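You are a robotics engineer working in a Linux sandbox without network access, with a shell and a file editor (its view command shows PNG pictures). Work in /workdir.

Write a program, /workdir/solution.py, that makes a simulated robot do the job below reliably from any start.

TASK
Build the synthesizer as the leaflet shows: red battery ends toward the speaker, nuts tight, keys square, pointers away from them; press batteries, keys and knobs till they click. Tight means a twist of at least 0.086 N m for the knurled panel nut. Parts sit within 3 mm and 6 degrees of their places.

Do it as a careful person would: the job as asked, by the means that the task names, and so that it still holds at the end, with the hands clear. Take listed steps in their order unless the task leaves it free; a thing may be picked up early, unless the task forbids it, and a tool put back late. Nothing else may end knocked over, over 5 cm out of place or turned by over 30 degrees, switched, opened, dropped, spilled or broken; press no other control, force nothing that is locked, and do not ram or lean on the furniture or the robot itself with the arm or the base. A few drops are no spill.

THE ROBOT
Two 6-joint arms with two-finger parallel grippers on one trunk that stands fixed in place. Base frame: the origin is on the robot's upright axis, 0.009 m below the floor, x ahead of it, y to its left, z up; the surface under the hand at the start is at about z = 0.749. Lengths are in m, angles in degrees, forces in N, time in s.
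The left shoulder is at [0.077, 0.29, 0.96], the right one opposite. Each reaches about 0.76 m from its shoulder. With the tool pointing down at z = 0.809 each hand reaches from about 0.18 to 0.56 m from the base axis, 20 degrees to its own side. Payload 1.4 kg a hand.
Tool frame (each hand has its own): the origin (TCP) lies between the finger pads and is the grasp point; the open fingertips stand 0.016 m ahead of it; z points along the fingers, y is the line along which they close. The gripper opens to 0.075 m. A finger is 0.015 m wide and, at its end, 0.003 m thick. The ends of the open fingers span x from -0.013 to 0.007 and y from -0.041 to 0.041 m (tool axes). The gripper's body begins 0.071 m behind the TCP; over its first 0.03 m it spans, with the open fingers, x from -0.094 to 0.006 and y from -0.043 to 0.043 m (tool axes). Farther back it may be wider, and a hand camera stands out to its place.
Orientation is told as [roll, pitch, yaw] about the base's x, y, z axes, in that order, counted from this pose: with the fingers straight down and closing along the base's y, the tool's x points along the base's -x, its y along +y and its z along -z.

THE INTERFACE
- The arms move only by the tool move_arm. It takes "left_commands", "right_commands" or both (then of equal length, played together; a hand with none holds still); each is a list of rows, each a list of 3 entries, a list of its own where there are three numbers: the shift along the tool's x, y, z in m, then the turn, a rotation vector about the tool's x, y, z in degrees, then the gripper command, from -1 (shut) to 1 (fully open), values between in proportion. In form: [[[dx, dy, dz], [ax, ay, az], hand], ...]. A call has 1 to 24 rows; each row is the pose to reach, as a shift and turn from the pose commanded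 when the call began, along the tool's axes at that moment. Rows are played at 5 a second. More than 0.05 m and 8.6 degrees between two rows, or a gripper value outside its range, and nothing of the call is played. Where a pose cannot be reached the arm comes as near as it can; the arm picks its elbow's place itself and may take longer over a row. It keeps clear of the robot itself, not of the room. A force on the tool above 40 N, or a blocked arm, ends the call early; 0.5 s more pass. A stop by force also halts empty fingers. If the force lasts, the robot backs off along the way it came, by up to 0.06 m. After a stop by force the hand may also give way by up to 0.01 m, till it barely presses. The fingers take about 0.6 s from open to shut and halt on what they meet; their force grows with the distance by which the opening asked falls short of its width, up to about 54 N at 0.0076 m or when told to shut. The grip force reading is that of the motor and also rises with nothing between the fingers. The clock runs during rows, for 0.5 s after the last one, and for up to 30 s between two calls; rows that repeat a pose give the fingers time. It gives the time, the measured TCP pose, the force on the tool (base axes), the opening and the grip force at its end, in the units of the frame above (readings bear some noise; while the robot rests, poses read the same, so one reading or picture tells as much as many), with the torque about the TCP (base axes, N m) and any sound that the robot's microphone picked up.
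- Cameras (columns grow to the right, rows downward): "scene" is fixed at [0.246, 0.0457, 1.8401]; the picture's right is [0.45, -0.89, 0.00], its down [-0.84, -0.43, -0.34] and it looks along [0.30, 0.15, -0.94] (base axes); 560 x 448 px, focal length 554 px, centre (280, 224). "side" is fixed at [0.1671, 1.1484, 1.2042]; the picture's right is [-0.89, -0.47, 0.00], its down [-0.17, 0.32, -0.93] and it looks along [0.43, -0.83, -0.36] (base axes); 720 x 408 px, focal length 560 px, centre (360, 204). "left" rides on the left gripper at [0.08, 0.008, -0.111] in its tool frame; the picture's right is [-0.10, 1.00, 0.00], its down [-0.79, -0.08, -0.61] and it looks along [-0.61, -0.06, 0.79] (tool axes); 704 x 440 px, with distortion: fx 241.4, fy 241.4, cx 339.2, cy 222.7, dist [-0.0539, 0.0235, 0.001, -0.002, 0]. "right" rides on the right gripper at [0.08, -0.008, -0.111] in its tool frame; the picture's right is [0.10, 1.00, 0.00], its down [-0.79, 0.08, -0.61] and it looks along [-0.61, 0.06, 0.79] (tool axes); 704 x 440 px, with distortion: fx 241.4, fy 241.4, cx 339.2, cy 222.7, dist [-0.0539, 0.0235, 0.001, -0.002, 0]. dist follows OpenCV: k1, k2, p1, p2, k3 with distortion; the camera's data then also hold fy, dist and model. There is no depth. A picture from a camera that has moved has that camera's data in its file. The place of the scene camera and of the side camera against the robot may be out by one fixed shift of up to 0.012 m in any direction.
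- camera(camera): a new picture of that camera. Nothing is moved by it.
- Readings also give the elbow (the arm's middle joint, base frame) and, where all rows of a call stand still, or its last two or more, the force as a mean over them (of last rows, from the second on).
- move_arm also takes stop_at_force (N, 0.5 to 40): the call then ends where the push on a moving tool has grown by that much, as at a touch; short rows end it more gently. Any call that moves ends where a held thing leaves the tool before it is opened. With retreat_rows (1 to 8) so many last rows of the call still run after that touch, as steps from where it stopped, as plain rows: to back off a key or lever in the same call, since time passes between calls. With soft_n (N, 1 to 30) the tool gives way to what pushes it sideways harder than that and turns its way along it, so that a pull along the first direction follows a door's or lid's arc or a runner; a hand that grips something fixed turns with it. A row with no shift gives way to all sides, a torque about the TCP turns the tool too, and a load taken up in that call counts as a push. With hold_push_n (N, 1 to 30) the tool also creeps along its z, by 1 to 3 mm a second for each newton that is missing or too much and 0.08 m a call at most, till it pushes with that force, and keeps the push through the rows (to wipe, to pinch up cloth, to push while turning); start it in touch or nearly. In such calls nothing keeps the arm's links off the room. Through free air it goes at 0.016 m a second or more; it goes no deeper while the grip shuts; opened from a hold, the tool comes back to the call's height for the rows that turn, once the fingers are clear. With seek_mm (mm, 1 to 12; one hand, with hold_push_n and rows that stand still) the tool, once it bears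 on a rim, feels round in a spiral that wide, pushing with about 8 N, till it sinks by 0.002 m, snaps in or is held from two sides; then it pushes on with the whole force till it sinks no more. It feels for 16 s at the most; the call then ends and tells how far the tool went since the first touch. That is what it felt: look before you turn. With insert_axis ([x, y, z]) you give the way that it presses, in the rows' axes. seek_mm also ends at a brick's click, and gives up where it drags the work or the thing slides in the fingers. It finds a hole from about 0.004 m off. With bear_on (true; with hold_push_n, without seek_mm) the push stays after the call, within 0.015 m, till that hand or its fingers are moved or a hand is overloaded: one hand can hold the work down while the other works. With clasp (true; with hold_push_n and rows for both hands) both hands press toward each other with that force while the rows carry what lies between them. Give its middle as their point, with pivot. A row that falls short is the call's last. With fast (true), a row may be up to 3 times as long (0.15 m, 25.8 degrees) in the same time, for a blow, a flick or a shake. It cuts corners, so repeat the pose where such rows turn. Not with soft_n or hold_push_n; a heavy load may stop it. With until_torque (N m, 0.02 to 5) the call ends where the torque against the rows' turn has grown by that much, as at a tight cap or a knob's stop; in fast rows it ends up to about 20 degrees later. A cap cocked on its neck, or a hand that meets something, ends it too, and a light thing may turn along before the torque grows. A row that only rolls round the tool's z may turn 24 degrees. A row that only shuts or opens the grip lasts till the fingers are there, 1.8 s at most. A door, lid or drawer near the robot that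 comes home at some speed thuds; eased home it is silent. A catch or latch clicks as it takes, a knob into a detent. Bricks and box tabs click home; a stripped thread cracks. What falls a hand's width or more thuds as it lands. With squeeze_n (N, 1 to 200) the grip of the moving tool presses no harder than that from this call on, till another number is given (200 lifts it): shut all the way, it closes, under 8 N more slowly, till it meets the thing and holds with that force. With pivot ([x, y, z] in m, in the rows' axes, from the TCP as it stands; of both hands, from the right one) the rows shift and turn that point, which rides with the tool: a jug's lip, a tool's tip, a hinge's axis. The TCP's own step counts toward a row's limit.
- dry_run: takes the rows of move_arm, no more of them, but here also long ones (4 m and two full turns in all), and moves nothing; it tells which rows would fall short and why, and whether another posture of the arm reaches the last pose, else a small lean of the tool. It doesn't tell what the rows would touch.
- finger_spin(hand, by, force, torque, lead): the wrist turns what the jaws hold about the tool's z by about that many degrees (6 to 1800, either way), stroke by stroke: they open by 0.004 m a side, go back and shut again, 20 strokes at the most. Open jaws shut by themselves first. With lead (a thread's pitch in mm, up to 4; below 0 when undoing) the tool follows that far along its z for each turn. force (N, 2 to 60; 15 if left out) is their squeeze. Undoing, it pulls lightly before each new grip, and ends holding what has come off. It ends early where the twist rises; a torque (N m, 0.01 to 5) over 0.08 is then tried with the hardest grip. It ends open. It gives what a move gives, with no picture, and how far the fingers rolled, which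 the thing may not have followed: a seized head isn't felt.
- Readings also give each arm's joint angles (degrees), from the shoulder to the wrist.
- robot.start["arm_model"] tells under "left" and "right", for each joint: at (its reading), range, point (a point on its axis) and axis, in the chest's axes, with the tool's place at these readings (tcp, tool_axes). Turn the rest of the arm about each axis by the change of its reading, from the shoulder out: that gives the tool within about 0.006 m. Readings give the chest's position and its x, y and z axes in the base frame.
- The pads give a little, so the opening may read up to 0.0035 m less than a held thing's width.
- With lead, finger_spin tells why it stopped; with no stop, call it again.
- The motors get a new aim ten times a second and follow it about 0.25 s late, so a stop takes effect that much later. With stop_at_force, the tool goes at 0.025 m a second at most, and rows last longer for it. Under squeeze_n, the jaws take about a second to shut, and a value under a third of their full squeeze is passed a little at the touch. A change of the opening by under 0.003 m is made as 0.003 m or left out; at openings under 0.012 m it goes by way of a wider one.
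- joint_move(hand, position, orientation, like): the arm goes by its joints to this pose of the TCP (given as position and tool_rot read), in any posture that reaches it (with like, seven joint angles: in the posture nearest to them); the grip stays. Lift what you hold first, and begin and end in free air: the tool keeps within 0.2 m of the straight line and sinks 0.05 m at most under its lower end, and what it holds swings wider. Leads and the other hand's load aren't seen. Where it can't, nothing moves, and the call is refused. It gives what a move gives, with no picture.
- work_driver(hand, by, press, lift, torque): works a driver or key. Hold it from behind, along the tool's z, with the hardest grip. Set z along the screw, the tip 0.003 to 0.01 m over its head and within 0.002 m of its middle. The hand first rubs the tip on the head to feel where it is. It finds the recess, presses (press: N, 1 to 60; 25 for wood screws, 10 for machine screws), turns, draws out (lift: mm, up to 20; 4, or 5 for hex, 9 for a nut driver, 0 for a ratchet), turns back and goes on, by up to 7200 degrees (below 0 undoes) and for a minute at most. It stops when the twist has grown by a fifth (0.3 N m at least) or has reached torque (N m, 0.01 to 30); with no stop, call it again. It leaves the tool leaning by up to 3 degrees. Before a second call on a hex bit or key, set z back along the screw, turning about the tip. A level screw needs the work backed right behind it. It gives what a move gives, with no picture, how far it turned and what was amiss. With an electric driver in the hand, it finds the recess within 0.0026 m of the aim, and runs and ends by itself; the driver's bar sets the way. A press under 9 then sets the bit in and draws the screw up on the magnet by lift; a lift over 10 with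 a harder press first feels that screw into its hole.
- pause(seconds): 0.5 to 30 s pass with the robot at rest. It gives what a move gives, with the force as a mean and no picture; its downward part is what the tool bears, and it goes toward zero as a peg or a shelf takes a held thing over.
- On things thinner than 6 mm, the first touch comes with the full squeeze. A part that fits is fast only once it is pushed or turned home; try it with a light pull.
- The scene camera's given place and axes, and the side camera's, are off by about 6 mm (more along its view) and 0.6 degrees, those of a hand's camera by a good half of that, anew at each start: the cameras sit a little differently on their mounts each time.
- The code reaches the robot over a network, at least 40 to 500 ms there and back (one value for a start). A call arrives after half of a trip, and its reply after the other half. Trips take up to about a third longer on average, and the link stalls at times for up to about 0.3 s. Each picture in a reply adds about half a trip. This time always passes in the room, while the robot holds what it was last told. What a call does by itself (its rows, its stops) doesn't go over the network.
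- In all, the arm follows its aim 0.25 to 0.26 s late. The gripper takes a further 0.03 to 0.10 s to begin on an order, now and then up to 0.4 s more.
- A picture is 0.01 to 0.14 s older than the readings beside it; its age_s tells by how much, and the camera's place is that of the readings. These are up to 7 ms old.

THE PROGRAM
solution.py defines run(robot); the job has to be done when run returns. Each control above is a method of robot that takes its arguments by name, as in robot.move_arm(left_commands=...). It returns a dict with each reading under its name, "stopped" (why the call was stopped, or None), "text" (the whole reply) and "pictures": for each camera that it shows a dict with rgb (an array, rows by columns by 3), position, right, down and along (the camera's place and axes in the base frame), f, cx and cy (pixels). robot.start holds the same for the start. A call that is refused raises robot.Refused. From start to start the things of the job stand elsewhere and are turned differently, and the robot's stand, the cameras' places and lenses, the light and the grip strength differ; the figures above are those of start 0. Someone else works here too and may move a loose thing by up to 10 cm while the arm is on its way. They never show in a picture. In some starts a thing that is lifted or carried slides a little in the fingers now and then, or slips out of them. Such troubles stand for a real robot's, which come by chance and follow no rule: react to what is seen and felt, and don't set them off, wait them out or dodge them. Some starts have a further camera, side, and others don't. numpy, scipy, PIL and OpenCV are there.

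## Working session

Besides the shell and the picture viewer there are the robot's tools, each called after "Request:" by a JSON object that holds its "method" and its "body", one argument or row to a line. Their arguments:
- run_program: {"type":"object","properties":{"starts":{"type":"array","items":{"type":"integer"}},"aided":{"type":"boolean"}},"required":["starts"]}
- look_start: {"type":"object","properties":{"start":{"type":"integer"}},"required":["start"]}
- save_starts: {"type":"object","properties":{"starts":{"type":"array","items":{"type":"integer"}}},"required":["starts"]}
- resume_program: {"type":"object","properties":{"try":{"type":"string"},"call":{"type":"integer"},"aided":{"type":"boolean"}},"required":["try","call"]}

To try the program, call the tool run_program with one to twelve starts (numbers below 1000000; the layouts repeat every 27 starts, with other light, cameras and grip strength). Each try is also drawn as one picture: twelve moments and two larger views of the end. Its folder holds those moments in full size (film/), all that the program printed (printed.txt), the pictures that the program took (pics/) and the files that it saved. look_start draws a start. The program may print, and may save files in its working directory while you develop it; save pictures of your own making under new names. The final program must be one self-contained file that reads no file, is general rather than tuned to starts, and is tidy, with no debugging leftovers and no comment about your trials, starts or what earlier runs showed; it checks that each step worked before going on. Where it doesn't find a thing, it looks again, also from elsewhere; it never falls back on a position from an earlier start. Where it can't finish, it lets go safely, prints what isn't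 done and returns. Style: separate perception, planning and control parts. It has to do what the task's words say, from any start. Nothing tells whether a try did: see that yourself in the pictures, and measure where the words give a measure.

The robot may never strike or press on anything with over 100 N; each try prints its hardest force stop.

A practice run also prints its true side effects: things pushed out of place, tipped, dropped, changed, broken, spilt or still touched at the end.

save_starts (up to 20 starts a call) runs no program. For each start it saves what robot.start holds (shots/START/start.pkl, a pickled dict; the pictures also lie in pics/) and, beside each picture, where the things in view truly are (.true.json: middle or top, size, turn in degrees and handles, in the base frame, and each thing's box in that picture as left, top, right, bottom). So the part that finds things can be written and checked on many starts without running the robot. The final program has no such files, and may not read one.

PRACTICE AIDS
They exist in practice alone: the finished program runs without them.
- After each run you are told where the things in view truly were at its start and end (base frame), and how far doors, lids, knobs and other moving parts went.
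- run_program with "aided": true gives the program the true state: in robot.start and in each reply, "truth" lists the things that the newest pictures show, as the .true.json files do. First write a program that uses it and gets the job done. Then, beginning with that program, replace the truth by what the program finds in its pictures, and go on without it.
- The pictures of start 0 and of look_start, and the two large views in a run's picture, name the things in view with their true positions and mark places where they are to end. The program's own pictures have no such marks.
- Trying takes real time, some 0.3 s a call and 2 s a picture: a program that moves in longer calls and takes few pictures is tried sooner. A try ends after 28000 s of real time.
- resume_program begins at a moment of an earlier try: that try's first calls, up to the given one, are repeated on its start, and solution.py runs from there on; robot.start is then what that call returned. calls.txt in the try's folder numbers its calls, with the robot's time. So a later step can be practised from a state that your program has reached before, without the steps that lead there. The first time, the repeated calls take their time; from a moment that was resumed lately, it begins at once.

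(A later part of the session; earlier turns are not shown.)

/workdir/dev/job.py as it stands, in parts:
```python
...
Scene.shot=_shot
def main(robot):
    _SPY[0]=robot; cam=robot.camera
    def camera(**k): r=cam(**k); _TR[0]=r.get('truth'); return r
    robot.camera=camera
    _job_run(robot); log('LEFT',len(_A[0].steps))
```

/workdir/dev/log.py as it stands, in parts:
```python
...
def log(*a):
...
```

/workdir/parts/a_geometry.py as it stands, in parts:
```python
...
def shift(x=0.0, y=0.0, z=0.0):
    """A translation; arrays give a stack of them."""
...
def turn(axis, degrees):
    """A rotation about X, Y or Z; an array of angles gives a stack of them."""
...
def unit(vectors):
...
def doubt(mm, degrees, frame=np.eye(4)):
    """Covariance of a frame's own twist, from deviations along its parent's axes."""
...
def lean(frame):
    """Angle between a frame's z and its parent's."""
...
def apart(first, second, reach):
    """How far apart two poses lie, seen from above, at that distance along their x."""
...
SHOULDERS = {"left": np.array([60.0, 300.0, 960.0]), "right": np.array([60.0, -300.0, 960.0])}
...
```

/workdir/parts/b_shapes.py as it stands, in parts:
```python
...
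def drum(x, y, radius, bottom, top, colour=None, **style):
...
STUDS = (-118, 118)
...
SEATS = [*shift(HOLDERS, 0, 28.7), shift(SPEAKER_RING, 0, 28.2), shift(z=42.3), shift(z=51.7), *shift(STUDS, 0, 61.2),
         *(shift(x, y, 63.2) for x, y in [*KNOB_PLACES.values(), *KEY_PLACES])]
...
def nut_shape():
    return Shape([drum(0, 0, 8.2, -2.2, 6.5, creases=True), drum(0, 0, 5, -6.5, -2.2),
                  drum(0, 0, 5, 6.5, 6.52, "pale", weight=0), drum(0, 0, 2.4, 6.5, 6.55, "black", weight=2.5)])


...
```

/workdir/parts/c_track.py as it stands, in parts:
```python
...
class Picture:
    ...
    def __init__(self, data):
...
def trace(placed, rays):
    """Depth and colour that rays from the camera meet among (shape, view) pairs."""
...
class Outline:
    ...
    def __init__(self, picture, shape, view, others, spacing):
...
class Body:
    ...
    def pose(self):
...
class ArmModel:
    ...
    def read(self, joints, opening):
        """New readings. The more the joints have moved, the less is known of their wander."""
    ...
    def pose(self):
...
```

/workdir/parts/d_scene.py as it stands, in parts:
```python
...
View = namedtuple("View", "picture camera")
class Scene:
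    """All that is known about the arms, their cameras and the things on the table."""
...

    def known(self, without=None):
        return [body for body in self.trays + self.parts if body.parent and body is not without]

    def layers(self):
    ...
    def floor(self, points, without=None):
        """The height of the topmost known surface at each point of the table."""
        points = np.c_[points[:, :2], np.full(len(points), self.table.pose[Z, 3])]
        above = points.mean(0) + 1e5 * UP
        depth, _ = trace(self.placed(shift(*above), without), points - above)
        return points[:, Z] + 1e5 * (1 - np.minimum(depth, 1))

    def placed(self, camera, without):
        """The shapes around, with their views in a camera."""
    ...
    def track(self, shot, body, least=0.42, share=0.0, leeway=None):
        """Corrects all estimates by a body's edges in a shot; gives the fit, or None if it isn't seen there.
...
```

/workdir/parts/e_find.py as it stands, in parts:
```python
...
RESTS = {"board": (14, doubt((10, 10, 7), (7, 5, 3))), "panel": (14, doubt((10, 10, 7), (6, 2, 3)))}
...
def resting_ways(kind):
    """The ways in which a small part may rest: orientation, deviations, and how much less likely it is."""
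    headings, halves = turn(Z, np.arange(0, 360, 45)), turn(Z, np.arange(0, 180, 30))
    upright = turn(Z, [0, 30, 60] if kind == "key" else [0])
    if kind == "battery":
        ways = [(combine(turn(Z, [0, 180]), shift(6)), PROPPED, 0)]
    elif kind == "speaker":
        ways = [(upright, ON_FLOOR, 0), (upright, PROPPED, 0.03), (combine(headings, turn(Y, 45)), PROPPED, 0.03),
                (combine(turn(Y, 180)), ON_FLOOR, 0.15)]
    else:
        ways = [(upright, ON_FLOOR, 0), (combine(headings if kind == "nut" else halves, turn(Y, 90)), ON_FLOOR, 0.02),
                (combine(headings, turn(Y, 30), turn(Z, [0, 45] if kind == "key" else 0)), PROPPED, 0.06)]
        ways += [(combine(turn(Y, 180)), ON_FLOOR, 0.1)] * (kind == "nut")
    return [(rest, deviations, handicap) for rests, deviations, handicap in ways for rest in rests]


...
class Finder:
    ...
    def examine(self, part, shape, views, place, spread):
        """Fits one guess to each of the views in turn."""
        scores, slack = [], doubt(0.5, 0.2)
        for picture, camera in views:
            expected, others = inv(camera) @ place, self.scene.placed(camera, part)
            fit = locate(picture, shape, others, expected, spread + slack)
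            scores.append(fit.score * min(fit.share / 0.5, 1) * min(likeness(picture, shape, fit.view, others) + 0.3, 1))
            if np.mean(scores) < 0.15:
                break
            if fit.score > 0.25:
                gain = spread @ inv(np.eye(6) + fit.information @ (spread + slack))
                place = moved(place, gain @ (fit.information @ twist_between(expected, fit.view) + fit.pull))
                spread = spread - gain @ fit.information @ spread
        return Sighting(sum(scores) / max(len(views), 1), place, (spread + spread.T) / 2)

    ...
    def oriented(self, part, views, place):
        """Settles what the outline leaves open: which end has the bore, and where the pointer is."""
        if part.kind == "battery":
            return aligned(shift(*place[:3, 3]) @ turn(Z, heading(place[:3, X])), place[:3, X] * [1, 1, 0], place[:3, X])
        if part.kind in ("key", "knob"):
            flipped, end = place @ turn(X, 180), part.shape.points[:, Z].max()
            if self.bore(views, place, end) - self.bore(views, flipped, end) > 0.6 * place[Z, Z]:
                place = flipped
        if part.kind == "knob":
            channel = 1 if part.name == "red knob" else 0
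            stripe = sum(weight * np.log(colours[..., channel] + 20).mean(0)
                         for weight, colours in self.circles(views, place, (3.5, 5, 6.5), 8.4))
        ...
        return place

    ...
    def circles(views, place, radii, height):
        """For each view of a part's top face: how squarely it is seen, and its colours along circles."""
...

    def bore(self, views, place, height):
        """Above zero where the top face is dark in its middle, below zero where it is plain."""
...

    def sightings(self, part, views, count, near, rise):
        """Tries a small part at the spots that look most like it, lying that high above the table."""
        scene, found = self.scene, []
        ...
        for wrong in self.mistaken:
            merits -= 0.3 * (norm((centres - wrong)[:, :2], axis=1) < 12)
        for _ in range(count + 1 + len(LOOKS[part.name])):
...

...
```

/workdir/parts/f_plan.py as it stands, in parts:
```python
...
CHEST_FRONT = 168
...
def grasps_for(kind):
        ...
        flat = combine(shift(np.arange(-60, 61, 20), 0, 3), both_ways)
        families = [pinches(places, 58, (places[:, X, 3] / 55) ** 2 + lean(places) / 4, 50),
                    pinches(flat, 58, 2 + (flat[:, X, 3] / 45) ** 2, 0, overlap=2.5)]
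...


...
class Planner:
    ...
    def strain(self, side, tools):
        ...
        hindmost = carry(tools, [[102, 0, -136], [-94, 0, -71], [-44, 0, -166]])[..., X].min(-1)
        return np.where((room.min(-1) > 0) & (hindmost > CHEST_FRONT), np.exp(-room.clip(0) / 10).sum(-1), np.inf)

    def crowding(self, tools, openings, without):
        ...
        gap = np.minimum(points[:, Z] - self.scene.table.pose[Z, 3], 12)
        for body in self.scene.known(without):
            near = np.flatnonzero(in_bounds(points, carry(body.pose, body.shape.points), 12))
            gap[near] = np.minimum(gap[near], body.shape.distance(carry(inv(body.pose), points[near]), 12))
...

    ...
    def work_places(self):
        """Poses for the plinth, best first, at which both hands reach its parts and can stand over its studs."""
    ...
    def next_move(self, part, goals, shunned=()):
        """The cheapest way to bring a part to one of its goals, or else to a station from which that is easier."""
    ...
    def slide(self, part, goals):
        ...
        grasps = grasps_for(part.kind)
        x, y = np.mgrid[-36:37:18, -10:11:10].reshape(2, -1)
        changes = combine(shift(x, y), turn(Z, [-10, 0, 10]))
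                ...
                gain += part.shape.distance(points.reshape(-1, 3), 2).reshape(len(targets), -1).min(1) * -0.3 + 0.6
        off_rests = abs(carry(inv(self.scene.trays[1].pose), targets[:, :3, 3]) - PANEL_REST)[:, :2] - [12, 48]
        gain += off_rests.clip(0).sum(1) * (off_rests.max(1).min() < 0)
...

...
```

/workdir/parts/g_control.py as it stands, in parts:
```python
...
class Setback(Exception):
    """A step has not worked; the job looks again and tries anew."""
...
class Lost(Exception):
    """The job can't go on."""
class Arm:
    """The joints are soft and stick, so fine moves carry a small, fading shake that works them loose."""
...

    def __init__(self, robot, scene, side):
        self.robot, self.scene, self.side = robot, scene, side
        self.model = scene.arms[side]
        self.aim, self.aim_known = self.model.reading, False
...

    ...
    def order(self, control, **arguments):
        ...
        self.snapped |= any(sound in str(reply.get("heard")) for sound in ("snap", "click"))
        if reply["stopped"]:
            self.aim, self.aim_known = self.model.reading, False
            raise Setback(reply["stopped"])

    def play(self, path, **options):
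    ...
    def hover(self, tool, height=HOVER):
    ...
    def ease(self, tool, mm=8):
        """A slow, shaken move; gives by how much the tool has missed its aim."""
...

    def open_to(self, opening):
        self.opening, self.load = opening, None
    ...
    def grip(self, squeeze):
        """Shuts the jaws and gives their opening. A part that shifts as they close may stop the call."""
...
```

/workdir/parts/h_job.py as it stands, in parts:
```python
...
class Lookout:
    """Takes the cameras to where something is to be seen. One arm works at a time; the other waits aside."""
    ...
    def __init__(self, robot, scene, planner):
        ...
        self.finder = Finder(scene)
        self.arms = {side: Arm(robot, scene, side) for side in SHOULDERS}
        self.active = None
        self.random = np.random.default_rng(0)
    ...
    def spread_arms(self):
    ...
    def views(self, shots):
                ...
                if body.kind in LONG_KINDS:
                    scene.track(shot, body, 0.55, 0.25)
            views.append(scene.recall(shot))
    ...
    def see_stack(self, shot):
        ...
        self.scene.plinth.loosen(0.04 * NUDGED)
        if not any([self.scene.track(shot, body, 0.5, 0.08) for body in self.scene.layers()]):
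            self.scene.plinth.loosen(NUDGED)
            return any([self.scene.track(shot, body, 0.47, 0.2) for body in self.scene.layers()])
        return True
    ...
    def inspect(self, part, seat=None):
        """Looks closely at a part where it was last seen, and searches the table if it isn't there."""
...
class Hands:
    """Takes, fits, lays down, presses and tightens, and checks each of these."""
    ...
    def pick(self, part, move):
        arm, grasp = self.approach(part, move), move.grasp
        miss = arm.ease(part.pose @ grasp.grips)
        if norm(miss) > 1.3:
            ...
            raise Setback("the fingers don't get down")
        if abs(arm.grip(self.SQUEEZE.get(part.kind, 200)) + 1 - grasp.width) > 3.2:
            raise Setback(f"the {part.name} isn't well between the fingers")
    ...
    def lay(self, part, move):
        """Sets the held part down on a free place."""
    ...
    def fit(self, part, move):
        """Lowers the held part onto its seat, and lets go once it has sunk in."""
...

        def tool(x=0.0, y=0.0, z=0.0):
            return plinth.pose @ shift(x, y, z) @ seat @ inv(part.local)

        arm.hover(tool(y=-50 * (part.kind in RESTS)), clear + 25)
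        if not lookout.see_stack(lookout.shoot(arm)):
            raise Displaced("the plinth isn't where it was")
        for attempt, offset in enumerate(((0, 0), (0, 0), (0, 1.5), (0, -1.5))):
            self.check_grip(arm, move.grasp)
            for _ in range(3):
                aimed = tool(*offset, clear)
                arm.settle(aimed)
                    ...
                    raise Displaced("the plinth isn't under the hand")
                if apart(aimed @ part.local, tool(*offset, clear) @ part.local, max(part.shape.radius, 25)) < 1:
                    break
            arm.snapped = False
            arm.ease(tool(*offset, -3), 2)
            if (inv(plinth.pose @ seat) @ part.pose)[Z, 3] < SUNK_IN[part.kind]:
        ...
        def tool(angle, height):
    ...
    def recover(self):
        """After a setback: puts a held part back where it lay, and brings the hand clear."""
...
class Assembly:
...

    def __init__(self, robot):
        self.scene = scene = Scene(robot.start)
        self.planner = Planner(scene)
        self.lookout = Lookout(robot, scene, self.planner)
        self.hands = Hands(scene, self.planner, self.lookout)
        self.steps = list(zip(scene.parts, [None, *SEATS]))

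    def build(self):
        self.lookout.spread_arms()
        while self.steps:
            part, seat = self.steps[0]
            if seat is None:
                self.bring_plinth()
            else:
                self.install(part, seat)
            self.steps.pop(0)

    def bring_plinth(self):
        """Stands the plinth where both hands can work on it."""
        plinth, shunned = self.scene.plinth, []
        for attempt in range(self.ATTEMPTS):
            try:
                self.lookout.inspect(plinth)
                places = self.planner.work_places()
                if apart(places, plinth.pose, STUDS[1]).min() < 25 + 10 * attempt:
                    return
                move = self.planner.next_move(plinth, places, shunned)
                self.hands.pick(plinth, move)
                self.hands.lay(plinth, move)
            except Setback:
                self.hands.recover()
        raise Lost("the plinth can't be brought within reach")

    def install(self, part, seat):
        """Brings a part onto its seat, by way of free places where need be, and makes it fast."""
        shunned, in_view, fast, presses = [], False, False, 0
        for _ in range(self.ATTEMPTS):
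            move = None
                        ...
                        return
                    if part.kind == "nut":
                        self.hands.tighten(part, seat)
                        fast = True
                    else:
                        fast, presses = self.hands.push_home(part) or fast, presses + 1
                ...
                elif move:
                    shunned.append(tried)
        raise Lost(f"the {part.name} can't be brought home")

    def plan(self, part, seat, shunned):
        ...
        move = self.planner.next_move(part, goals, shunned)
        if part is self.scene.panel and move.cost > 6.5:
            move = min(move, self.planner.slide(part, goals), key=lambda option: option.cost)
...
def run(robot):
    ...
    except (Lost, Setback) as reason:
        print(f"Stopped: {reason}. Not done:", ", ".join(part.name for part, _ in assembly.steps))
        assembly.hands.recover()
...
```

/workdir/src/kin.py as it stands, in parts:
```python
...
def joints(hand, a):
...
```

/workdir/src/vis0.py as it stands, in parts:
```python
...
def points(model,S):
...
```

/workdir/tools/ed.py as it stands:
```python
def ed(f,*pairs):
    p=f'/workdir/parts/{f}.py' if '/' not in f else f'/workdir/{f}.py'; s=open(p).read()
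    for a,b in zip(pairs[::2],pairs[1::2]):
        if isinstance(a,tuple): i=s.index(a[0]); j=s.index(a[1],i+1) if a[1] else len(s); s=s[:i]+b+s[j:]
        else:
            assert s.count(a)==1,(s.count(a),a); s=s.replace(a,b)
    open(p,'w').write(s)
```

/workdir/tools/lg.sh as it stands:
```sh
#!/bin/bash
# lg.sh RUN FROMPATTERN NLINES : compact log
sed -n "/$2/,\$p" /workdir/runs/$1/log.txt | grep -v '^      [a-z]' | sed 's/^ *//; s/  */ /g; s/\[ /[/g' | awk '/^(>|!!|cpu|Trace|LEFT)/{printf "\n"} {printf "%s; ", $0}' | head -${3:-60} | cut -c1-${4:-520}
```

View /tmp/a.png

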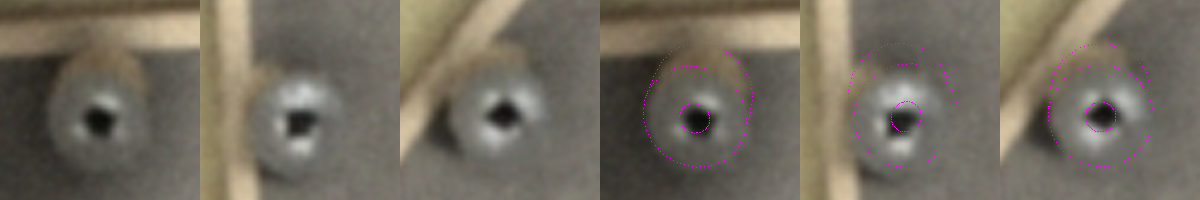

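```bash
cd /workdir && python - <<'E'
exec(open('/workdir/tools/ed.py').read())
ed('b_shapes',"drum(0, 0, 5, -6.5, -2.2),\n","drum(0, 0, 5, -6.5, -2.2), drum(0, 0, 2.4, -6.55, -6.1),\n")
ed('e_find',"scores, slack = [], doubt(0.5, 0.2)","scores, slack = [], doubt(0.8, 0.2)",
"""            if np.mean(scores) < 0.15:
""","""            if part.kind == "nut":
                scores[-1] += 0.3 * sum(self.bores([View(picture, np.eye(4))], fit.view, part))
            if np.mean(scores) < 0.15:
""",
("        if part.kind in (\"key\", \"knob\"):","        if part.kind == \"knob\":\n            channel"),
"""        if part.kind in ("key", "knob") and -np.diff(self.bores(views, place, part))[0] > 0.6 * place[Z, Z]:
            place = place @ turn(X, 180)
""",
("    def bore(self","    def sightings"),
'''    def bores(self, views, place, part):
        """For a part's top and its bottom: above zero if the middle is dark, below zero if it is plain."""
        radii, height = (1.4, 4.3 if part.kind == "nut" else 6), part.shape.points[:, Z].max()
        return [sum(weight * np.clip(np.diff(np.log(np.median(colours.max(2), axis=1) + 10))[0] - 0.3, -0.3, 0.6)
                    for weight, colours in self.circles(views, end, radii, height))
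                for end in (place, place @ turn(X, 180))]

''',
"ON_FLOOR, 0.02),","ON_FLOOR, 0.04),",
"merits -= 0.3 * (norm((centres - wrong)[:, :2], axis=1) < 12)","merits -= 0.12 * (norm((centres - wrong)[:, :2], axis=1) < 12)")
ed('d_scene','''    def known(self, without=None):
        return [body for body in self.trays + self.parts if body.parent and body is not without]
''','''    def known(self, without=None):
        return [body for body in self.trays + self.parts if body.parent and body is not without]
''')
ed('f_plan',
"""        return np.where((room.min(-1) > 0) & (hindmost > CHEST_FRONT), np.exp(-room.clip(0) / 10).sum(-1), np.inf)
""","""        cost = np.exp(-room.clip(0) / 10).sum(-1) + ((75 - joints[..., 2]).clip(0) / 30) ** 2
        return np.where((room.min(-1) > 0) & (hindmost > CHEST_FRONT), cost, np.inf)
""",
"x, y = np.mgrid[-36:37:18, -10:11:10].reshape(2, -1)","x, y = np.mgrid[-36:37:12, -10:11:10].reshape(2, -1)",
"- [12, 48]","- [16, 20]")
ed('g_control',"""        if reply["stopped"]:
            self.aim, self.aim_known = self.model.reading, False
""","""        if reply["stopped"]:
            for arm in self.team.values():
                arm.aim, arm.aim_known = arm.model.reading, False
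""",
"""    def __init__(self, robot, scene, side):
        self.robot, self.scene, self.side = robot, scene, side
""","""    def __init__(self, robot, scene, side, team):
        self.robot, self.scene, self.side, self.team = robot, scene, side, team
""")
ed('h_job',"        self.arms = {side: Arm(robot, scene, side) for side in SHOULDERS}\n",
"        self.arms = {}\n        self.arms.update({side: Arm(robot, scene, side, self.arms) for side in SHOULDERS})\n",
"scene.track(shot, body, 0.55, 0.25)","scene.track(shot, body, 0.42, 0.2)",
"self.scene.track(shot, body, 0.5, 0.08)","self.scene.track(shot, body, 0.4, 0.05)",
"self.scene.track(shot, body, 0.47, 0.2) for","self.scene.track(shot, body, 0.42, 0.15) for",
("        miss = arm.ease(part.pose @ grasp.grips)","        if abs(arm.grip("),
"""        if arm.reach(part.pose @ grasp.grips)[Z] > 3.5:
            raise Setback("the fingers don't get down")
""",
"""        def tool(x=0.0, y=0.0, z=0.0):
            return plinth.pose @ shift(x, y, z) @ seat @ inv(part.local)

        arm.hover(tool(y=-50 * (part.kind in RESTS)), clear + 25)
""","""        def tool(ahead, height):
            place = plinth.pose @ shift(z=height) @ seat @ inv(part.local)
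            return shift(*ahead * unit(place[:2, X])) @ place

        arm.hover(shift(*-50 * (part.kind in RESTS) * plinth.pose[:3, Y]) @ tool(0, 0), clear + 25)
""",
"for attempt, offset in enumerate(((0, 0), (0, 0), (0, 1.5), (0, -1.5))):","for offset in (0, 1.4, -1.4, 0, 2.8, -2.8):",
"aimed = tool(*offset, clear)","aimed = tool(offset, clear)","tool(*offset, clear) @ part.local,","tool(offset, clear) @ part.local,","tool(*offset, -3)","tool(offset, -3)",
("    def __init__(self, robot):\n        self.scene = scene = Scene","    def install"),
'''    def __init__(self, robot):
        self.scene = scene = Scene(robot.start)
        self.planner = Planner(scene)
        self.lookout = Lookout(robot, scene, self.planner)
        self.hands = Hands(scene, self.planner, self.lookout)
        self.to_do = list(scene.parts[1:])

    def build(self):
        self.lookout.spread_arms()
        self.bring_plinth(25)
        for seat in SEATS:
            alike = [part for part in self.to_do if part.name == self.to_do[0].name]
            leftmost = max(alike, key=lambda part: part.pose[Y, 3] if part.parent else -np.inf)
            self.install(leftmost, seat)
            self.to_do.remove(leftmost)

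    def bring_plinth(self, near_enough):
        """Finds the plinth and, as long as its clips lie open to the hand, stands it where both hands can work on it."""
        plinth, shunned = self.scene.plinth, []
        for attempt in range(self.ATTEMPTS):
            try:
                self.lookout.inspect(plinth)
                if self.scene.speaker.parent is plinth:
                    return
                places = self.planner.work_places()
                if apart(places, plinth.pose, STUDS[1]).min() < near_enough + 10 * attempt:
                    return
                move = self.planner.next_move(plinth, places, shunned)
                shunned.append(plinth.pose @ move.grasp.grips)
                self.hands.pick(plinth, move)
                shunned.pop()
                self.hands.lay(plinth, move)
            except Setback:
                self.hands.recover()
        raise Lost("the plinth can't be brought within reach")

''',"self.bring_plinth()\n                elif","self.bring_plinth(60)\n                elif",
"move.cost > 6.5","move.cost > 8",
"part.name for part, _ in assembly.steps","part.name for part in assembly.to_do")
ed('g_control','''    def open_to(self''','''    def reach(self, tool):
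        """Brings the tool to a pose close to things, making up for what it misses by; gives the last miss."""
        bias, last = np.zeros(3), np.full(3, np.inf)
        for _ in range(4):
            miss = self.ease(shift(*bias) @ tool) + bias
            if norm(miss[:2]) < 1.3 and -2 < miss[Z] < 1.2 or miss[Z] > max(last[Z] - 0.3, 3.5):
                break
            bias, last = bias - 0.6 * miss.clip(-5, 5), miss
        return miss

    def open_to(self''')
ed('f_plan',"        for body in self.scene.known(without):\n            for solid in","        for body in self.scene.known(without):\n            for solid in")
ed('dev/job',"len(_A[0].steps)","len(_A[0].to_do)")
E
grep -n "known(" parts/*.py
```

```text
parts/d_scene.py:57:    def known(self, without=None):
parts/d_scene.py:73:        return [(body.shape, inv(camera) @ body.pose) for body in self.known(without)]
parts/e_find.py:238:                    for body in scene.known() if body.kind not in LONG_KINDS]
parts/f_plan.py:75:        for body in self.scene.known(without):
parts/f_plan.py:101:        for body in self.scene.known(without):
parts/f_plan.py:177:        for body in self.scene.known(part):
parts/h_job.py:76:            for body in scene.known():
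```

```bash
cd /workdir && python - <<'E'
exec(open('/workdir/tools/ed.py').read())
ed('d_scene','''        return [body for body in self.trays + self.parts if body.parent and body is not without]
''','''        """The things whose place is known, save one and what it carries."""
        return [body for body in self.trays + self.parts if body.parent and without not in (body, body.parent)]
''',"trace(self.placed(shift(*above), without), points - above)","trace([(body.shape, shift(*-above) @ body.pose) for body in self.known(without)], points - above)",
"inv(camera) @ body.pose) for body in self.known(without)]","inv(camera) @ body.pose) for body in self.known() if body is not without]")
ed('f_plan',"lean(places) / 4, 50),","lean(places) / 4, 50, overlap=6),")
ed('h_job',"""                    shunned.append(tried)
""","""                    shunned.append(tried)
                    self.lookout.finder.mistaken.append(tried[:3, 3])
""")
ed('dev/job',"def main(robot):","""def _install(self,part,seat,_f=Assembly.install):
    try: _f(self,part,seat)
    except Lost:
        if part.kind not in('nut','knob','key'): raise
        log('!! SKIPPED',part.name); print('SKIPPED',part.name)
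Assembly.install=_install; Assembly.ATTEMPTS=8
def main(robot):""")
E
python build.py log job
```

```text
2065 lines
```

Request:
{"method": "run_program", "body": {
  "starts": [8,5,1,13,20,17],
  "aided": true
}}

```text
start 8: the program ran to its end; ended at 728 s after 371 calls; force stops 0; side effects: none; picture: runs/017_start8/film.png
truly, at the start (base frame, m): synthesizer plinth middle [0.286, 0.098, 0.775], turned 17.0 degrees; speaker middle [0.36, 0.52, 0.76], turned -138.0 degrees; circuit board middle [0.58, 0.368, 0.768], turned -103.0 degrees; front panel middle [0.551, -0.152, 0.761], turned -92.0 degrees; battery middle [0.318, 0.42, 0.749], turned 87.0 degrees; battery middle [0.279, 0.425, 0.749], turned 80.0 degrees; knurled panel nut middle [0.353, -0.26, 0.756], turned -72.0 degrees; knurled panel nut middle [0.233, -0.014, 0.748], turned 27.0 degrees; key cap middle [0.453, -0.004, 0.748], turned -172.0 degrees; key cap middle [0.473, -0.099, 0.756], turned -92.0 degrees; key cap middle [0.471, -0.149, 0.756], turned -92.0 degrees; key cap middle [0.502, -0.051, 0.756], turned -157.0 degrees; key cap middle [0.483, -0.184, 0.756], turned 133.0 degrees; red knob middle [0.361, -0.193, 0.758], turned 26.0 degrees; yellow knob middle [0.306, -0.139, 0.75], turned 77.0 degrees; green knob middle [0.399, -0.126, 0.758], turned -110.0 degrees
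truly, at the end (base frame, m): synthesizer plinth middle [0.281, 0.153, 0.775], turned -90.0 degrees; speaker middle [0.281, 0.085, 0.77], turned -134.0 degrees; circuit board middle [0.442, 0.114, 0.754], turned -121.0 degrees; front panel middle [0.551, -0.152, 0.761], turned -92.0 degrees; battery middle [0.281, 0.161, 0.771], turned -90.0 degrees; battery middle [0.281, 0.223, 0.771], turned -90.0 degrees; knurled panel nut middle [0.353, -0.26, 0.756], turned -72.0 degrees; knurled panel nut middle [0.233, -0.014, 0.748], turned 27.0 degrees; key cap middle [0.453, -0.004, 0.748], turned -172.0 degrees; key cap middle [0.473, -0.099, 0.756], turned -92.0 degrees; key cap middle [0.471, -0.149, 0.756], turned -92.0 degrees; key cap middle [0.502, -0.051, 0.756], turned -157.0 degrees; key cap middle [0.483, -0.184, 0.756], turned 133.0 degrees; red knob middle [0.361, -0.193, 0.758], turned 26.0 degrees; yellow knob middle [0.306, -0.139, 0.75], turned 77.0 degrees; green knob middle [0.399, -0.126, 0.758], turned -110.0 degrees
Stopped: the circuit board can't be brought home. Not done: circuit board, front panel, nut, nut, red knob, yellow knob, green knob, blue knob, key, key, key, key, key

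start 5: the program ran to its end; ended at 3941 s after 1610 calls; force stops 2, the hardest at 40 N; side effects: none; picture: runs/017_start5/film.png
truly, at the start (base frame, m): synthesizer plinth middle [0.311, 0.236, 0.777], turned 20.0 degrees; speaker middle [0.414, 0.422, 0.762], turned -48.0 degrees; circuit board middle [0.572, 0.429, 0.772], turned 61.0 degrees; front panel middle [0.542, -0.109, 0.763], turned -96.0 degrees; battery middle [0.494, 0.569, 0.759], turned 96.0 degrees; battery middle [0.321, 0.488, 0.751], turned 4.0 degrees; knurled panel nut middle [0.361, -0.11, 0.758], turned -97.0 degrees; knurled panel nut middle [0.208, 0.036, 0.75], turned 173.0 degrees; key cap middle [0.49, -0.015, 0.758], turned 158.0 degrees; key cap middle [0.467, -0.052, 0.758], turned -96.0 degrees; key cap middle [0.486, -0.096, 0.758], turned -150.0 degrees; key cap middle [0.458, -0.151, 0.758], turned -96.0 degrees; key cap middle [0.454, -0.211, 0.758], turned -20.0 degrees; red knob middle [0.361, -0.053, 0.76], turned -61.0 degrees; yellow knob middle [0.324, -0.117, 0.76], turned -35.0 degrees; green knob middle [0.392, -0.21, 0.76], turned -173.0 degrees
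truly, at the end (base frame, m): 
SKIPPED green knob
SKIPPED key
SKIPPED key
CRASH

start 1: the program ran to its end; ended at 419 s after 216 calls; force stops 0; side effects: none; picture: runs/017_start1/film.png
truly, at the start (base frame, m): synthesizer plinth middle [0.47, 0.173, 0.775], turned -15.0 degrees; speaker middle [0.555, 0.404, 0.76], turned 165.0 degrees; circuit board middle [0.675, 0.399, 0.768], turned -111.0 degrees; front panel middle [0.574, -0.118, 0.762], turned -101.0 degrees; battery middle [0.544, 0.566, 0.757], turned 64.0 degrees; battery middle [0.457, 0.389, 0.757], turned -177.0 degrees; knurled panel nut middle [0.35, -0.159, 0.757], turned -2.0 degrees; knurled panel nut middle [0.336, -0.047, 0.75], turned 86.0 degrees; key cap middle [0.522, -0.093, 0.757], turned 119.0 degrees; key cap middle [0.402, 0.06, 0.752], turned 64.0 degrees; key cap middle [0.528, -0.043, 0.757], turned 105.0 degrees; key cap middle [0.486, -0.152, 0.757], turned -101.0 degrees; key cap middle [0.476, -0.201, 0.757], turned -101.0 degrees; red knob middle [0.503, 0.049, 0.751], turned 175.0 degrees; yellow knob middle [0.269, -0.109, 0.75], turned -107.0 degrees; green knob middle [0.468, -0.06, 0.758], turned -65.0 degrees
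truly, at the end (base frame, m): synthesizer plinth middle [0.344, 0.229, 0.775], turned -90.0 degrees; speaker middle [0.344, 0.16, 0.77], turned 50.0 degrees; circuit board middle [0.674, 0.387, 0.768], turned -107.0 degrees; front panel middle [0.574, -0.118, 0.762], turned -101.0 degrees; battery middle [0.344, 0.299, 0.772], turned -89.0 degrees; battery middle [0.344, 0.237, 0.771], turned -90.0 degrees; knurled panel nut middle [0.35, -0.159, 0.757], turned -2.0 degrees; knurled panel nut middle [0.336, -0.047, 0.75], turned 86.0 degrees; key cap middle [0.522, -0.093, 0.757], turned 119.0 degrees; key cap middle [0.402, 0.06, 0.752], turned 64.0 degrees; key cap middle [0.528, -0.043, 0.757], turned 105.0 degrees; key cap middle [0.486, -0.152, 0.757], turned -101.0 degrees; key cap middle [0.476, -0.201, 0.757], turned -101.0 degrees; red knob middle [0.503, 0.049, 0.751], turned 175.0 degrees; yellow knob middle [0.269, -0.109, 0.75], turned -107.0 degrees; green knob middle [0.468, -0.06, 0.758], turned -65.0 degrees
CRASH

start 13: the program ran to its end; ended at 3396 s after 1565 calls; force stops 1, the hardest at 40 N; side effects: none; picture: runs/017_start13/film.png
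truly, at the start (base frame, m): synthesizer plinth middle [0.46, 0.232, 0.77], turned 176.0 degrees; speaker middle [0.387, 0.418, 0.751], turned 141.0 degrees; circuit board middle [0.546, 0.56, 0.767], turned 100.0 degrees; front panel middle [0.638, -0.005, 0.757], turned -85.0 degrees; battery middle [0.32, 0.485, 0.744], turned 157.0 degrees; battery middle [0.376, 0.576, 0.752], turned -116.0 degrees; knurled panel nut middle [0.41, -0.162, 0.744], turned 36.0 degrees; knurled panel nut middle [0.399, -0.09, 0.744], turned 180.0 degrees; key cap middle [0.55, 0.088, 0.752], turned -85.0 degrees; key cap middle [0.554, 0.038, 0.752], turned -85.0 degrees; key cap middle [0.559, -0.012, 0.752], turned -85.0 degrees; key cap middle [0.563, -0.062, 0.752], turned -85.0 degrees; key cap middle [0.584, -0.094, 0.752], turned 20.0 degrees; red knob middle [0.465, -0.006, 0.753], turned 6.0 degrees; yellow knob middle [0.368, 0.06, 0.745], turned -86.0 degrees; green knob middle [0.345, -0.005, 0.745], turned 176.0 degrees
truly, at the end (base frame, m): synthesizer plinth middle [0.31, 0.213, 0.77], turned -90.0 degrees; speaker middle [0.309, 0.146, 0.765], turned 112.0 degrees; circuit board middle [0.31, 0.214, 0.791], turned -90.0 degrees; front panel middle [0.31, 0.213, 0.79], turned -90.0 degrees; battery middle [0.31, 0.221, 0.766], turned -90.0 degrees; battery middle [0.31, 0.283, 0.767], turned -91.0 degrees; knurled panel nut middle [0.31, 0.095, 0.798], turned -67.0 degrees; knurled panel nut middle [0.31, 0.331, 0.798], turned -33.0 degrees; key cap middle [0.296, 0.294, 0.8], turned 179.0 degrees; key cap middle [0.296, 0.254, 0.8], turned -88.0 degrees; key cap middle [0.441, 0.244, 0.746], turned 4.0 degrees; key cap middle [0.296, 0.174, 0.8], turned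 180.0 degrees; key cap middle [0.296, 0.134, 0.8], turned 178.0 degrees; red knob middle [0.323, 0.274, 0.801], turned -88.0 degrees; yellow knob middle [0.323, 0.234, 0.801], turned -90.0 degrees; green knob middle [0.334, 0.01, 0.745], turned 141.0 degrees
SKIPPED green knob
SKIPPED blue knob
SKIPPED key

start 20: the program ran to its end; ended at 755 s after 368 calls; force stops 0; side effects: none; picture: runs/017_start20/film.png
truly, at the start (base frame, m): synthesizer plinth middle [0.384, 0.247, 0.768], turned -157.0 degrees; speaker middle [0.507, 0.469, 0.753], turned -111.0 degrees; circuit board middle [0.608, 0.439, 0.755], turned -87.0 degrees; front panel middle [0.649, 0.006, 0.754], turned -87.0 degrees; battery middle [0.373, 0.689, 0.742], turned -174.0 degrees; battery middle [0.335, 0.459, 0.742], turned -81.0 degrees; knurled panel nut middle [0.485, -0.072, 0.749], turned 55.0 degrees; knurled panel nut middle [0.418, -0.008, 0.749], turned -103.0 degrees; key cap middle [0.565, 0.102, 0.749], turned -87.0 degrees; key cap middle [0.581, 0.063, 0.749], turned -131.0 degrees; key cap middle [0.57, 0.002, 0.749], turned -87.0 degrees; key cap middle [0.572, -0.048, 0.749], turned -87.0 degrees; key cap middle [0.588, -0.084, 0.749], turned 40.0 degrees; red knob middle [0.347, 0.01, 0.743], turned 30.0 degrees; yellow knob middle [0.502, 0.017, 0.751], turned -121.0 degrees; green knob middle [0.33, 0.109, 0.743], turned -113.0 degrees
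truly, at the end (base frame, m): synthesizer plinth middle [0.308, 0.279, 0.768], turned -90.0 degrees; speaker middle [0.308, 0.212, 0.763], turned 117.0 degrees; circuit board middle [0.308, 0.28, 0.789], turned -90.0 degrees; front panel middle [0.675, 0.012, 0.75], turned -102.0 degrees; battery middle [0.309, 0.349, 0.764], turned -90.0 degrees; battery middle [0.309, 0.287, 0.764], turned -91.0 degrees; knurled panel nut middle [0.485, -0.072, 0.749], turned 55.0 degrees; knurled panel nut middle [0.418, -0.008, 0.749], turned -103.0 degrees; key cap middle [0.565, 0.102, 0.749], turned -87.0 degrees; key cap middle [0.58, 0.063, 0.749], turned -131.0 degrees; key cap middle [0.569, 0.002, 0.749], turned -87.0 degrees; key cap middle [0.572, -0.048, 0.749], turned -87.0 degrees; key cap middle [0.588, -0.084, 0.749], turned 40.0 degrees; red knob middle [0.347, 0.01, 0.743], turned 30.0 degrees; yellow knob middle [0.502, 0.017, 0.751], turned -121.0 degrees; green knob middle [0.33, 0.109, 0.743], turned -113.0 degrees
Stopped: the front panel can't be brought home. Not done: front panel, nut, nut, red knob, yellow knob, green knob, blue knob, key, key, key, key, key

start 17: the program ran to its end; ended at 737 s after 366 calls; force stops 0; side effects: none; picture: runs/017_start17/film.png
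truly, at the start (base frame, m): synthesizer plinth middle [0.517, 0.168, 0.778], turned -3.0 degrees; speaker middle [0.497, 0.412, 0.76], turned 127.0 degrees; circuit board middle [0.664, 0.511, 0.776], turned -90.0 degrees; front panel middle [0.64, -0.06, 0.765], turned -97.0 degrees; battery middle [0.467, 0.568, 0.756], turned -28.0 degrees; battery middle [0.439, 0.545, 0.752], turned -106.0 degrees; knurled panel nut middle [0.393, -0.035, 0.752], turned -143.0 degrees; knurled panel nut middle [0.453, -0.113, 0.76], turned 177.0 degrees; key cap middle [0.595, 0.058, 0.76], turned -140.0 degrees; key cap middle [0.571, 0.01, 0.76], turned -165.0 degrees; key cap middle [0.56, -0.05, 0.76], turned -97.0 degrees; key cap middle [0.554, -0.1, 0.76], turned -97.0 degrees; key cap middle [0.548, -0.15, 0.76], turned -97.0 degrees; red knob middle [0.483, -0.183, 0.754], turned 13.0 degrees; yellow knob middle [0.516, 0.017, 0.761], turned 28.0 degrees; green knob middle [0.349, 0.03, 0.753], turned 33.0 degrees
truly, at the end (base frame, m): synthesizer plinth middle [0.416, 0.273, 0.778], turned -75.0 degrees; speaker middle [0.434, 0.208, 0.773], turned 104.0 degrees; circuit board middle [0.415, 0.273, 0.8], turned -75.0 degrees; front panel middle [0.641, -0.039, 0.765], turned -99.0 degrees; battery middle [0.397, 0.341, 0.775], turned -75.0 degrees; battery middle [0.413, 0.281, 0.774], turned -75.0 degrees; knurled panel nut middle [0.393, -0.035, 0.752], turned -143.0 degrees; knurled panel nut middle [0.453, -0.113, 0.76], turned 177.0 degrees; key cap middle [0.595, 0.058, 0.76], turned -140.0 degrees; key cap middle [0.571, 0.01, 0.76], turned -165.0 degrees; key cap middle [0.56, -0.05, 0.76], turned -97.0 degrees; key cap middle [0.554, -0.1, 0.76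], turned -97.0 degrees; key cap middle [0.548, -0.15, 0.76], turned -97.0 degrees; red knob middle [0.483, -0.183, 0.754], turned 13.0 degrees; yellow knob middle [0.516, 0.017, 0.761], turned 28.0 degrees; green knob middle [0.349, 0.03, 0.753], turned 33.0 degrees
Stopped: the front panel can't be brought home. Not done: front panel, nut, nut, red knob, yellow knob, green knob, blue knob, key, key, key, key, key
```

```bash
cd /workdir; tail -qn1 runs/017*/log.txt; du -sh runs/017_start5; grep -A30 Traceback runs/017_start{5,1}/log.txt | grep -v "^--" | cut -d- -f2- | grep -v "in g$\|try: r=f\|\^\^" | tail -40 | cut -c1-200; tools/lg.sh 017_start8 'install circuit' 22 420
```

```text
cpu 44 calls 216 time 418.7
cpu 130 calls 1565 time 3395.5
cpu 53 calls 366 time 737.0
cpu 51 calls 368 time 754.6
cpu 157 calls 1610 time 3940.6
cpu 42 calls 371 time 728.3
540M	runs/017_start5
runs/017_start5/log.txt:Traceback (most recent call last):
  File "solution.py", line 1988, in run
    try: main(spy)
  File "solution.py", line 2065, in main
    _job_run(robot); log('LEFT',len(_A[0].to_do))
  File "solution.py", line 1930, in run
    assembly.build()
  File "solution.py", line 1841, in build
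    self.install(leftmost, seat)
  File "solution.py", line 2056, in _install
    try: _f(self,part,seat)
  File "solution.py", line 1871, in install
    self.lookout.inspect(part, seat)
  File "solution.py", line 1631, in inspect
    self.survey()
runs/017_start1/log.txt:Traceback (most recent call last):
  File "solution.py", line 1988, in run
    try: main(spy)
  File "solution.py", line 2065, in main
    _job_run(robot); log('LEFT',len(_A[0].to_do))
  File "solution.py", line 1930, in run
    assembly.build()
  File "solution.py", line 1841, in build
    self.install(leftmost, seat)
  File "solution.py", line 2056, in _install
    try: _f(self,part,seat)
  File "solution.py", line 1871, in install
    self.lookout.inspect(part, seat)
  File "solution.py", line 1631, in inspect
    self.survey()

> install circuit board #160 t321; 
> inspect circuit board #160 t321; inspect circuit board in table [587.7 371.2 15.7] [-102.5 -2. -8.7][true d [7.7 3.2 2.3] yaw 0.5 tilt 9]; sits False [-216. 298.6 -26.6 -8.9 -1. -12.7] [true d [7.7 3.2 2.3] yaw 0.5 tilt 9]; 
> pick circuit board Move(4.0 left w13 t25 x-0 relay to [448. 120. 743.] -120) #166 t330; see #168 board 0.66/0.93; ease 8 [1.2 -0.7 1.5]; see #172 board 0.64/0.84; grip 13.0 ; 
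> lay circuit board Move(4.0 left w13 t25 x-0 relay to [448. 120. 743.] -120) #175 t353; see #177 board 0.63/0.79; see_load [-0.9 0. 0.7 0.1 0.3 0. ]; ease 5 [0.7 -0.1 2.2]; 
> inspect circuit board #180 t364; inspect circuit board in table [450.3 119.1 0.9] [-120. -0.1 -0.2][true d [9.3 2.1 1.5] yaw 0.0 tilt 0]; sits False [35.9 161. -41.4 -0.2 -0. -30. ] [true d [9.3 2.1 1.5] yaw 0.0 tilt 0]; 
> pick circuit board Move(0.4 left w13 t0 x0 final to [289. 155. 785.] -90) #186 t372; see #188 board 0.75/0.85; see #192 board 0.77/0.82; grip 13.1 ; 
> fit circuit board Move(0.4 left w13 t0 x0 final to [289. 155. 785.] -90) #195 t395; see #197 plinth NO 0.00/0.00; see #197 plinth NO 0.00/0.00; 
!! fit Displaced the plinth isn't where it was #197; 
> recover #197 t397; 
> lay circuit board Move(0.0 left w13 t0 x0 relay to [451. 119. 743.] -120) #197 t397; see #199 board 0.72/0.77; see_load [-1.1 0. -0.1 0. -0.1 0.2]; ease 5 [-0.3 -0. 1. ]; 
> bring_plinth 60 #202 t408; 
> inspect plinth #202 t408; inspect plinth in table [289.9 155.4 0. ] [-89.9 0. 0. ][true d [8.9 2.4 0.5] yaw 0.1 tilt 0]; 
> inspect circuit board #208 t417; inspect circuit board in table [451. 117.8 0.8] [-120.3 -0.2 -0.3][true d [9. 1.8 1.3] yaw -0.3 tilt 0]; sits False [37.8 161.1 -41.5 -0.3 -0.1 -30.4] [true d [9. 1.8 1.3] yaw -0.3 tilt 0]; 
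> pick circuit board Move(0.4 left w13 t0 x0 final to [290. 155. 785.] -90) #214 t428; see #216 board 0.76/0.85; see #218 board 0.75/0.81; grip 13.0 ; 
> fit circuit board Move(0.4 left w13 t0 x0 final to [290. 155. 785.] -90) #221 t443; see #223 plinth NO 0.00/0.00; see #223 plinth NO 0.00/0.00; 
!! fit Displaced the plinth isn't where it was #223; 
> recover #223 t446; 
> lay circuit board Move(0.0 left w13 t0 x0 relay to [451. 117. 743.] -120) #223 t446; see #225 board 0.73/0.77; see_load [0.4 0. 0.4 0.1 0.1 -0. ]; ease 5 [0.6 -1.1 1.1]; 
> bring_plinth 60 #228 t457; 
> inspect plinth #228 t457; inspect plinth in table [289.9 155.5 0. ] [-89.9 0. 0. ][true d [8.9 2.5 0.5] yaw 0.1 tilt 0]; 
> inspect circuit board #234 t466; inspect circuit board in table [451.1 117.3 0.6] [-120.4 -0.1 -0.2][true d [9.1 2.3 1.1] yaw 0.6 tilt 0]; sits False [38.4 161.1 -41.7 -0.2 -0. -30.4] [true d [9.1 2.3 1.1] yaw 0.6 tilt 0]; 
```

```bash
cd /workdir && for r in 5 1; do tail -n 12 runs/017_start$r/log.txt | grep -v '\^\^' | cut -c1-170| tail -6; done; rm -rf runs/0*/pics; python tools/st.py 017_start8 197 017_start1 $(grep -a "see #" runs/017_start1/log.txt | tail -1 | sed 's/.*#\([0-9]*\).*/\1/'); tools/lg.sh 017_start1 'install circuit' 14 420; echo;  tools/lg.sh 017_start20 'install front' 26 330
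```

```text
    arm.travel(joints)
  File "solution.py", line 1406, in travel
    across = np.linspace(self.aim, joints, 2 + int(abs(joints - self.aim).max() / 25))
ValueError: cannot convert float NaN to integer

cpu 157 calls 1610 time 3940.6
    arm.travel(joints)
  File "solution.py", line 1406, in travel
    across = np.linspace(self.aim, joints, 2 + int(abs(joints - self.aim).max() / 25))
ValueError: cannot convert float NaN to integer

cpu 44 calls 216 time 418.7


> install front panel #246 t477; 
> inspect front panel #246 t477; inspect front panel in table [651.3 3.1 18. ] [-87.4 -0.1 0.3][true d [2.3 -2.9 2.2] yaw -0.4 tilt 0]; sits False [272.2 342.4 -33.7 0.3 -0.1 3. ] [true d [2.3 -2.9 2.2] yaw -0.4 tilt 0]; 
> slide front panel Move(8.7 right w0 t50 x7 relay to [641. 15. 755.] -77) #252 t486; see #255 panel 0.68/0.87; ease 8 [-0.1 -1.7 -3.3]; ease 8 [-1.5 -0.2 -3.6]; ease 8 [-1. -1.5 -3.4]; see #259 panel 0.57/0.96; ease 3 [4.7 2.1 8.2]; ease 3 [4.3 1.8 9.5]; 
> inspect front panel #262 t519; inspect front panel in table [650.9 1.3 18.1] [-87.4 -0.1 0.3][true d [1.9 -5.7 2.2] yaw -0.4 tilt 0]; sits False [274.5 341.8 -33.6 0.3 -0.1 2.9] [true d [1.9 -5.7 2.2] yaw -0.4 tilt 0]; 
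> slide front panel Move(8.7 right w0 t50 x7 relay to [640. 13. 755.] -77) #268 t527; see #270 panel 0.68/0.81; ease 8 [1.2 1.2 1.3]; ease 8 [1.1 0.7 4.1]; see #274 panel 0.61/0.97; ease 3 [1.6 2. 8.3]; ease 3 [3.5 2.4 9.8]; 
> inspect front panel #277 t552; inspect front panel in table [650.8 4.2 18.1] [-87.3 -0.1 0.3][true d [1.8 -4.8 2.2] yaw -0.3 tilt 0]; sits False [272. 341.4 -33.6 0.3 -0.1 3. ] [true d [1.8 -4.8 2.2] yaw -0.3 tilt 0]; 
> slide front panel Move(8.6 right w0 t50 x7 relay to [640. 16. 755.] -77) #283 t560; see #285 panel 0.67/0.83; ease 8 [2.1 0.8 3.5]; see #289 panel 0.61/0.97; ease 3 [3.8 1.8 8.1]; ease 3 [3. 2.4 8.7]; 
> inspect front panel #292 t586; inspect front panel in table [651. 6.6 18. ] [-87.2 -0.1 0.3][true d [2. -4.4 2.2] yaw -0.2 tilt 0]; sits False [270. 341.4 -33.7 0.3 -0.1 3.1] [true d [2. -4.4 2.2] yaw -0.2 tilt 0]; 
> slide front panel Move(8.5 right w0 t50 x7 relay to [640. 18. 755.] -77) #298 t593; see #300 panel 0.67/0.83; see #302 panel 0.61/0.97; ease 3 [1.7 -0.7 5.2]; ease 3 [2.5 1.3 5.2]; 
> inspect front panel #305 t612; inspect front panel in table [672.8 6.4 17.8] [-103.8 -4.3 0.9][true d [-3.2 -4.6 6. ] yaw -1.8 tilt 3]; sits False [270.4 363.2 -33.9 0.4 -4.4 -13.6] [true d [-3.2 -4.6 6. ] yaw -1.8 tilt 3]; 
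> slide front panel Move(8.3 right w0 t50 x24 relay to [657. -15. 756.] -114) #311 t621; see #313 panel 0.57/0.86; ease 8 [0.3 -1.1 -2.5]; ease 8 [-1.8 -0.9 -2.8]; ease 8 [2.3 2.4 7.9]; see #317 panel 0.54/0.97; ease 3 [5.3 4.5 7.3]; ease 3 [2.2 1.2 4. ]; 
> inspect front panel #321 t649; inspect front panel in table [671.7 3.8 18. ] [-103.9 -4.3 0.9][true d [-4.3 -9.2 6.2] yaw -1.9 tilt 3]; sits False [271.9 362.6 -33.7 0.4 -4.4 -13.6] [true d [-4.3 -9.2 6.2] yaw -1.9 tilt 3]; 
> slide front panel Move(8.3 right w0 t50 x24 relay to [656. -17. 756.] -114) #327 t657; see #329 panel 0.46/0.84; ease 8 [2.1 -1.5 4.1]; ease 8 [-0.8 0.7 -3.7]; see #333 panel 0.41/0.98; ease 3 [2.7 1. 5.4]; ease 3 [2.8 1.6 3.8]; 
> inspect front panel #336 t683; inspect front panel in table [668.5 1.9 18.1] [-104.8 -4.3 1. ][true d [-6.5 -11.1 6.3] yaw -2.8 tilt 3]; sits False [272.7 359.9 -33.6 0.4 -4.4 -14.4] [true d [-6.5 -11.1 6.3] yaw -2.8 tilt 3]; 
> slide front panel Move(7.9 right w0 t50 x24 relay to [653. -19. 756.] -115) #342 t691; see #344 panel 0.50/0.85; see #347 panel 0.41/0.97; ease 3 [4. 1.2 5. ]; ease 3 [2.6 -0.2 3.7]; 
> inspect front panel #350 t714; inspect front panel in table [669.2 2. 18.2] [-104.9 -3.9 2.5][true d [-5.8 -10. 6.4] yaw -2.9 tilt 3]; sits False [272.1 361. -33.5 2. -4.2 -14.3] [true d [-5.8 -10. 6.4] yaw -2.9 tilt 3]; 
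> slide front panel Move(7.7 right w0 t50 x24 relay to [653. -19. 756.] -115) #356 t721; see #358 panel 0.53/0.82; ease 8 [-1. -2.2 -3.9]; see #362 panel 0.40/0.97; ease 3 [3.2 1.2 6.1]; ease 3 [5.1 2. 4.1]; 
!! install Lost the front panel can't be brought home #365; 
> recover #365 t748; 
LEFT 12; 
cpu 51 calls 368 time 754.6; 
```

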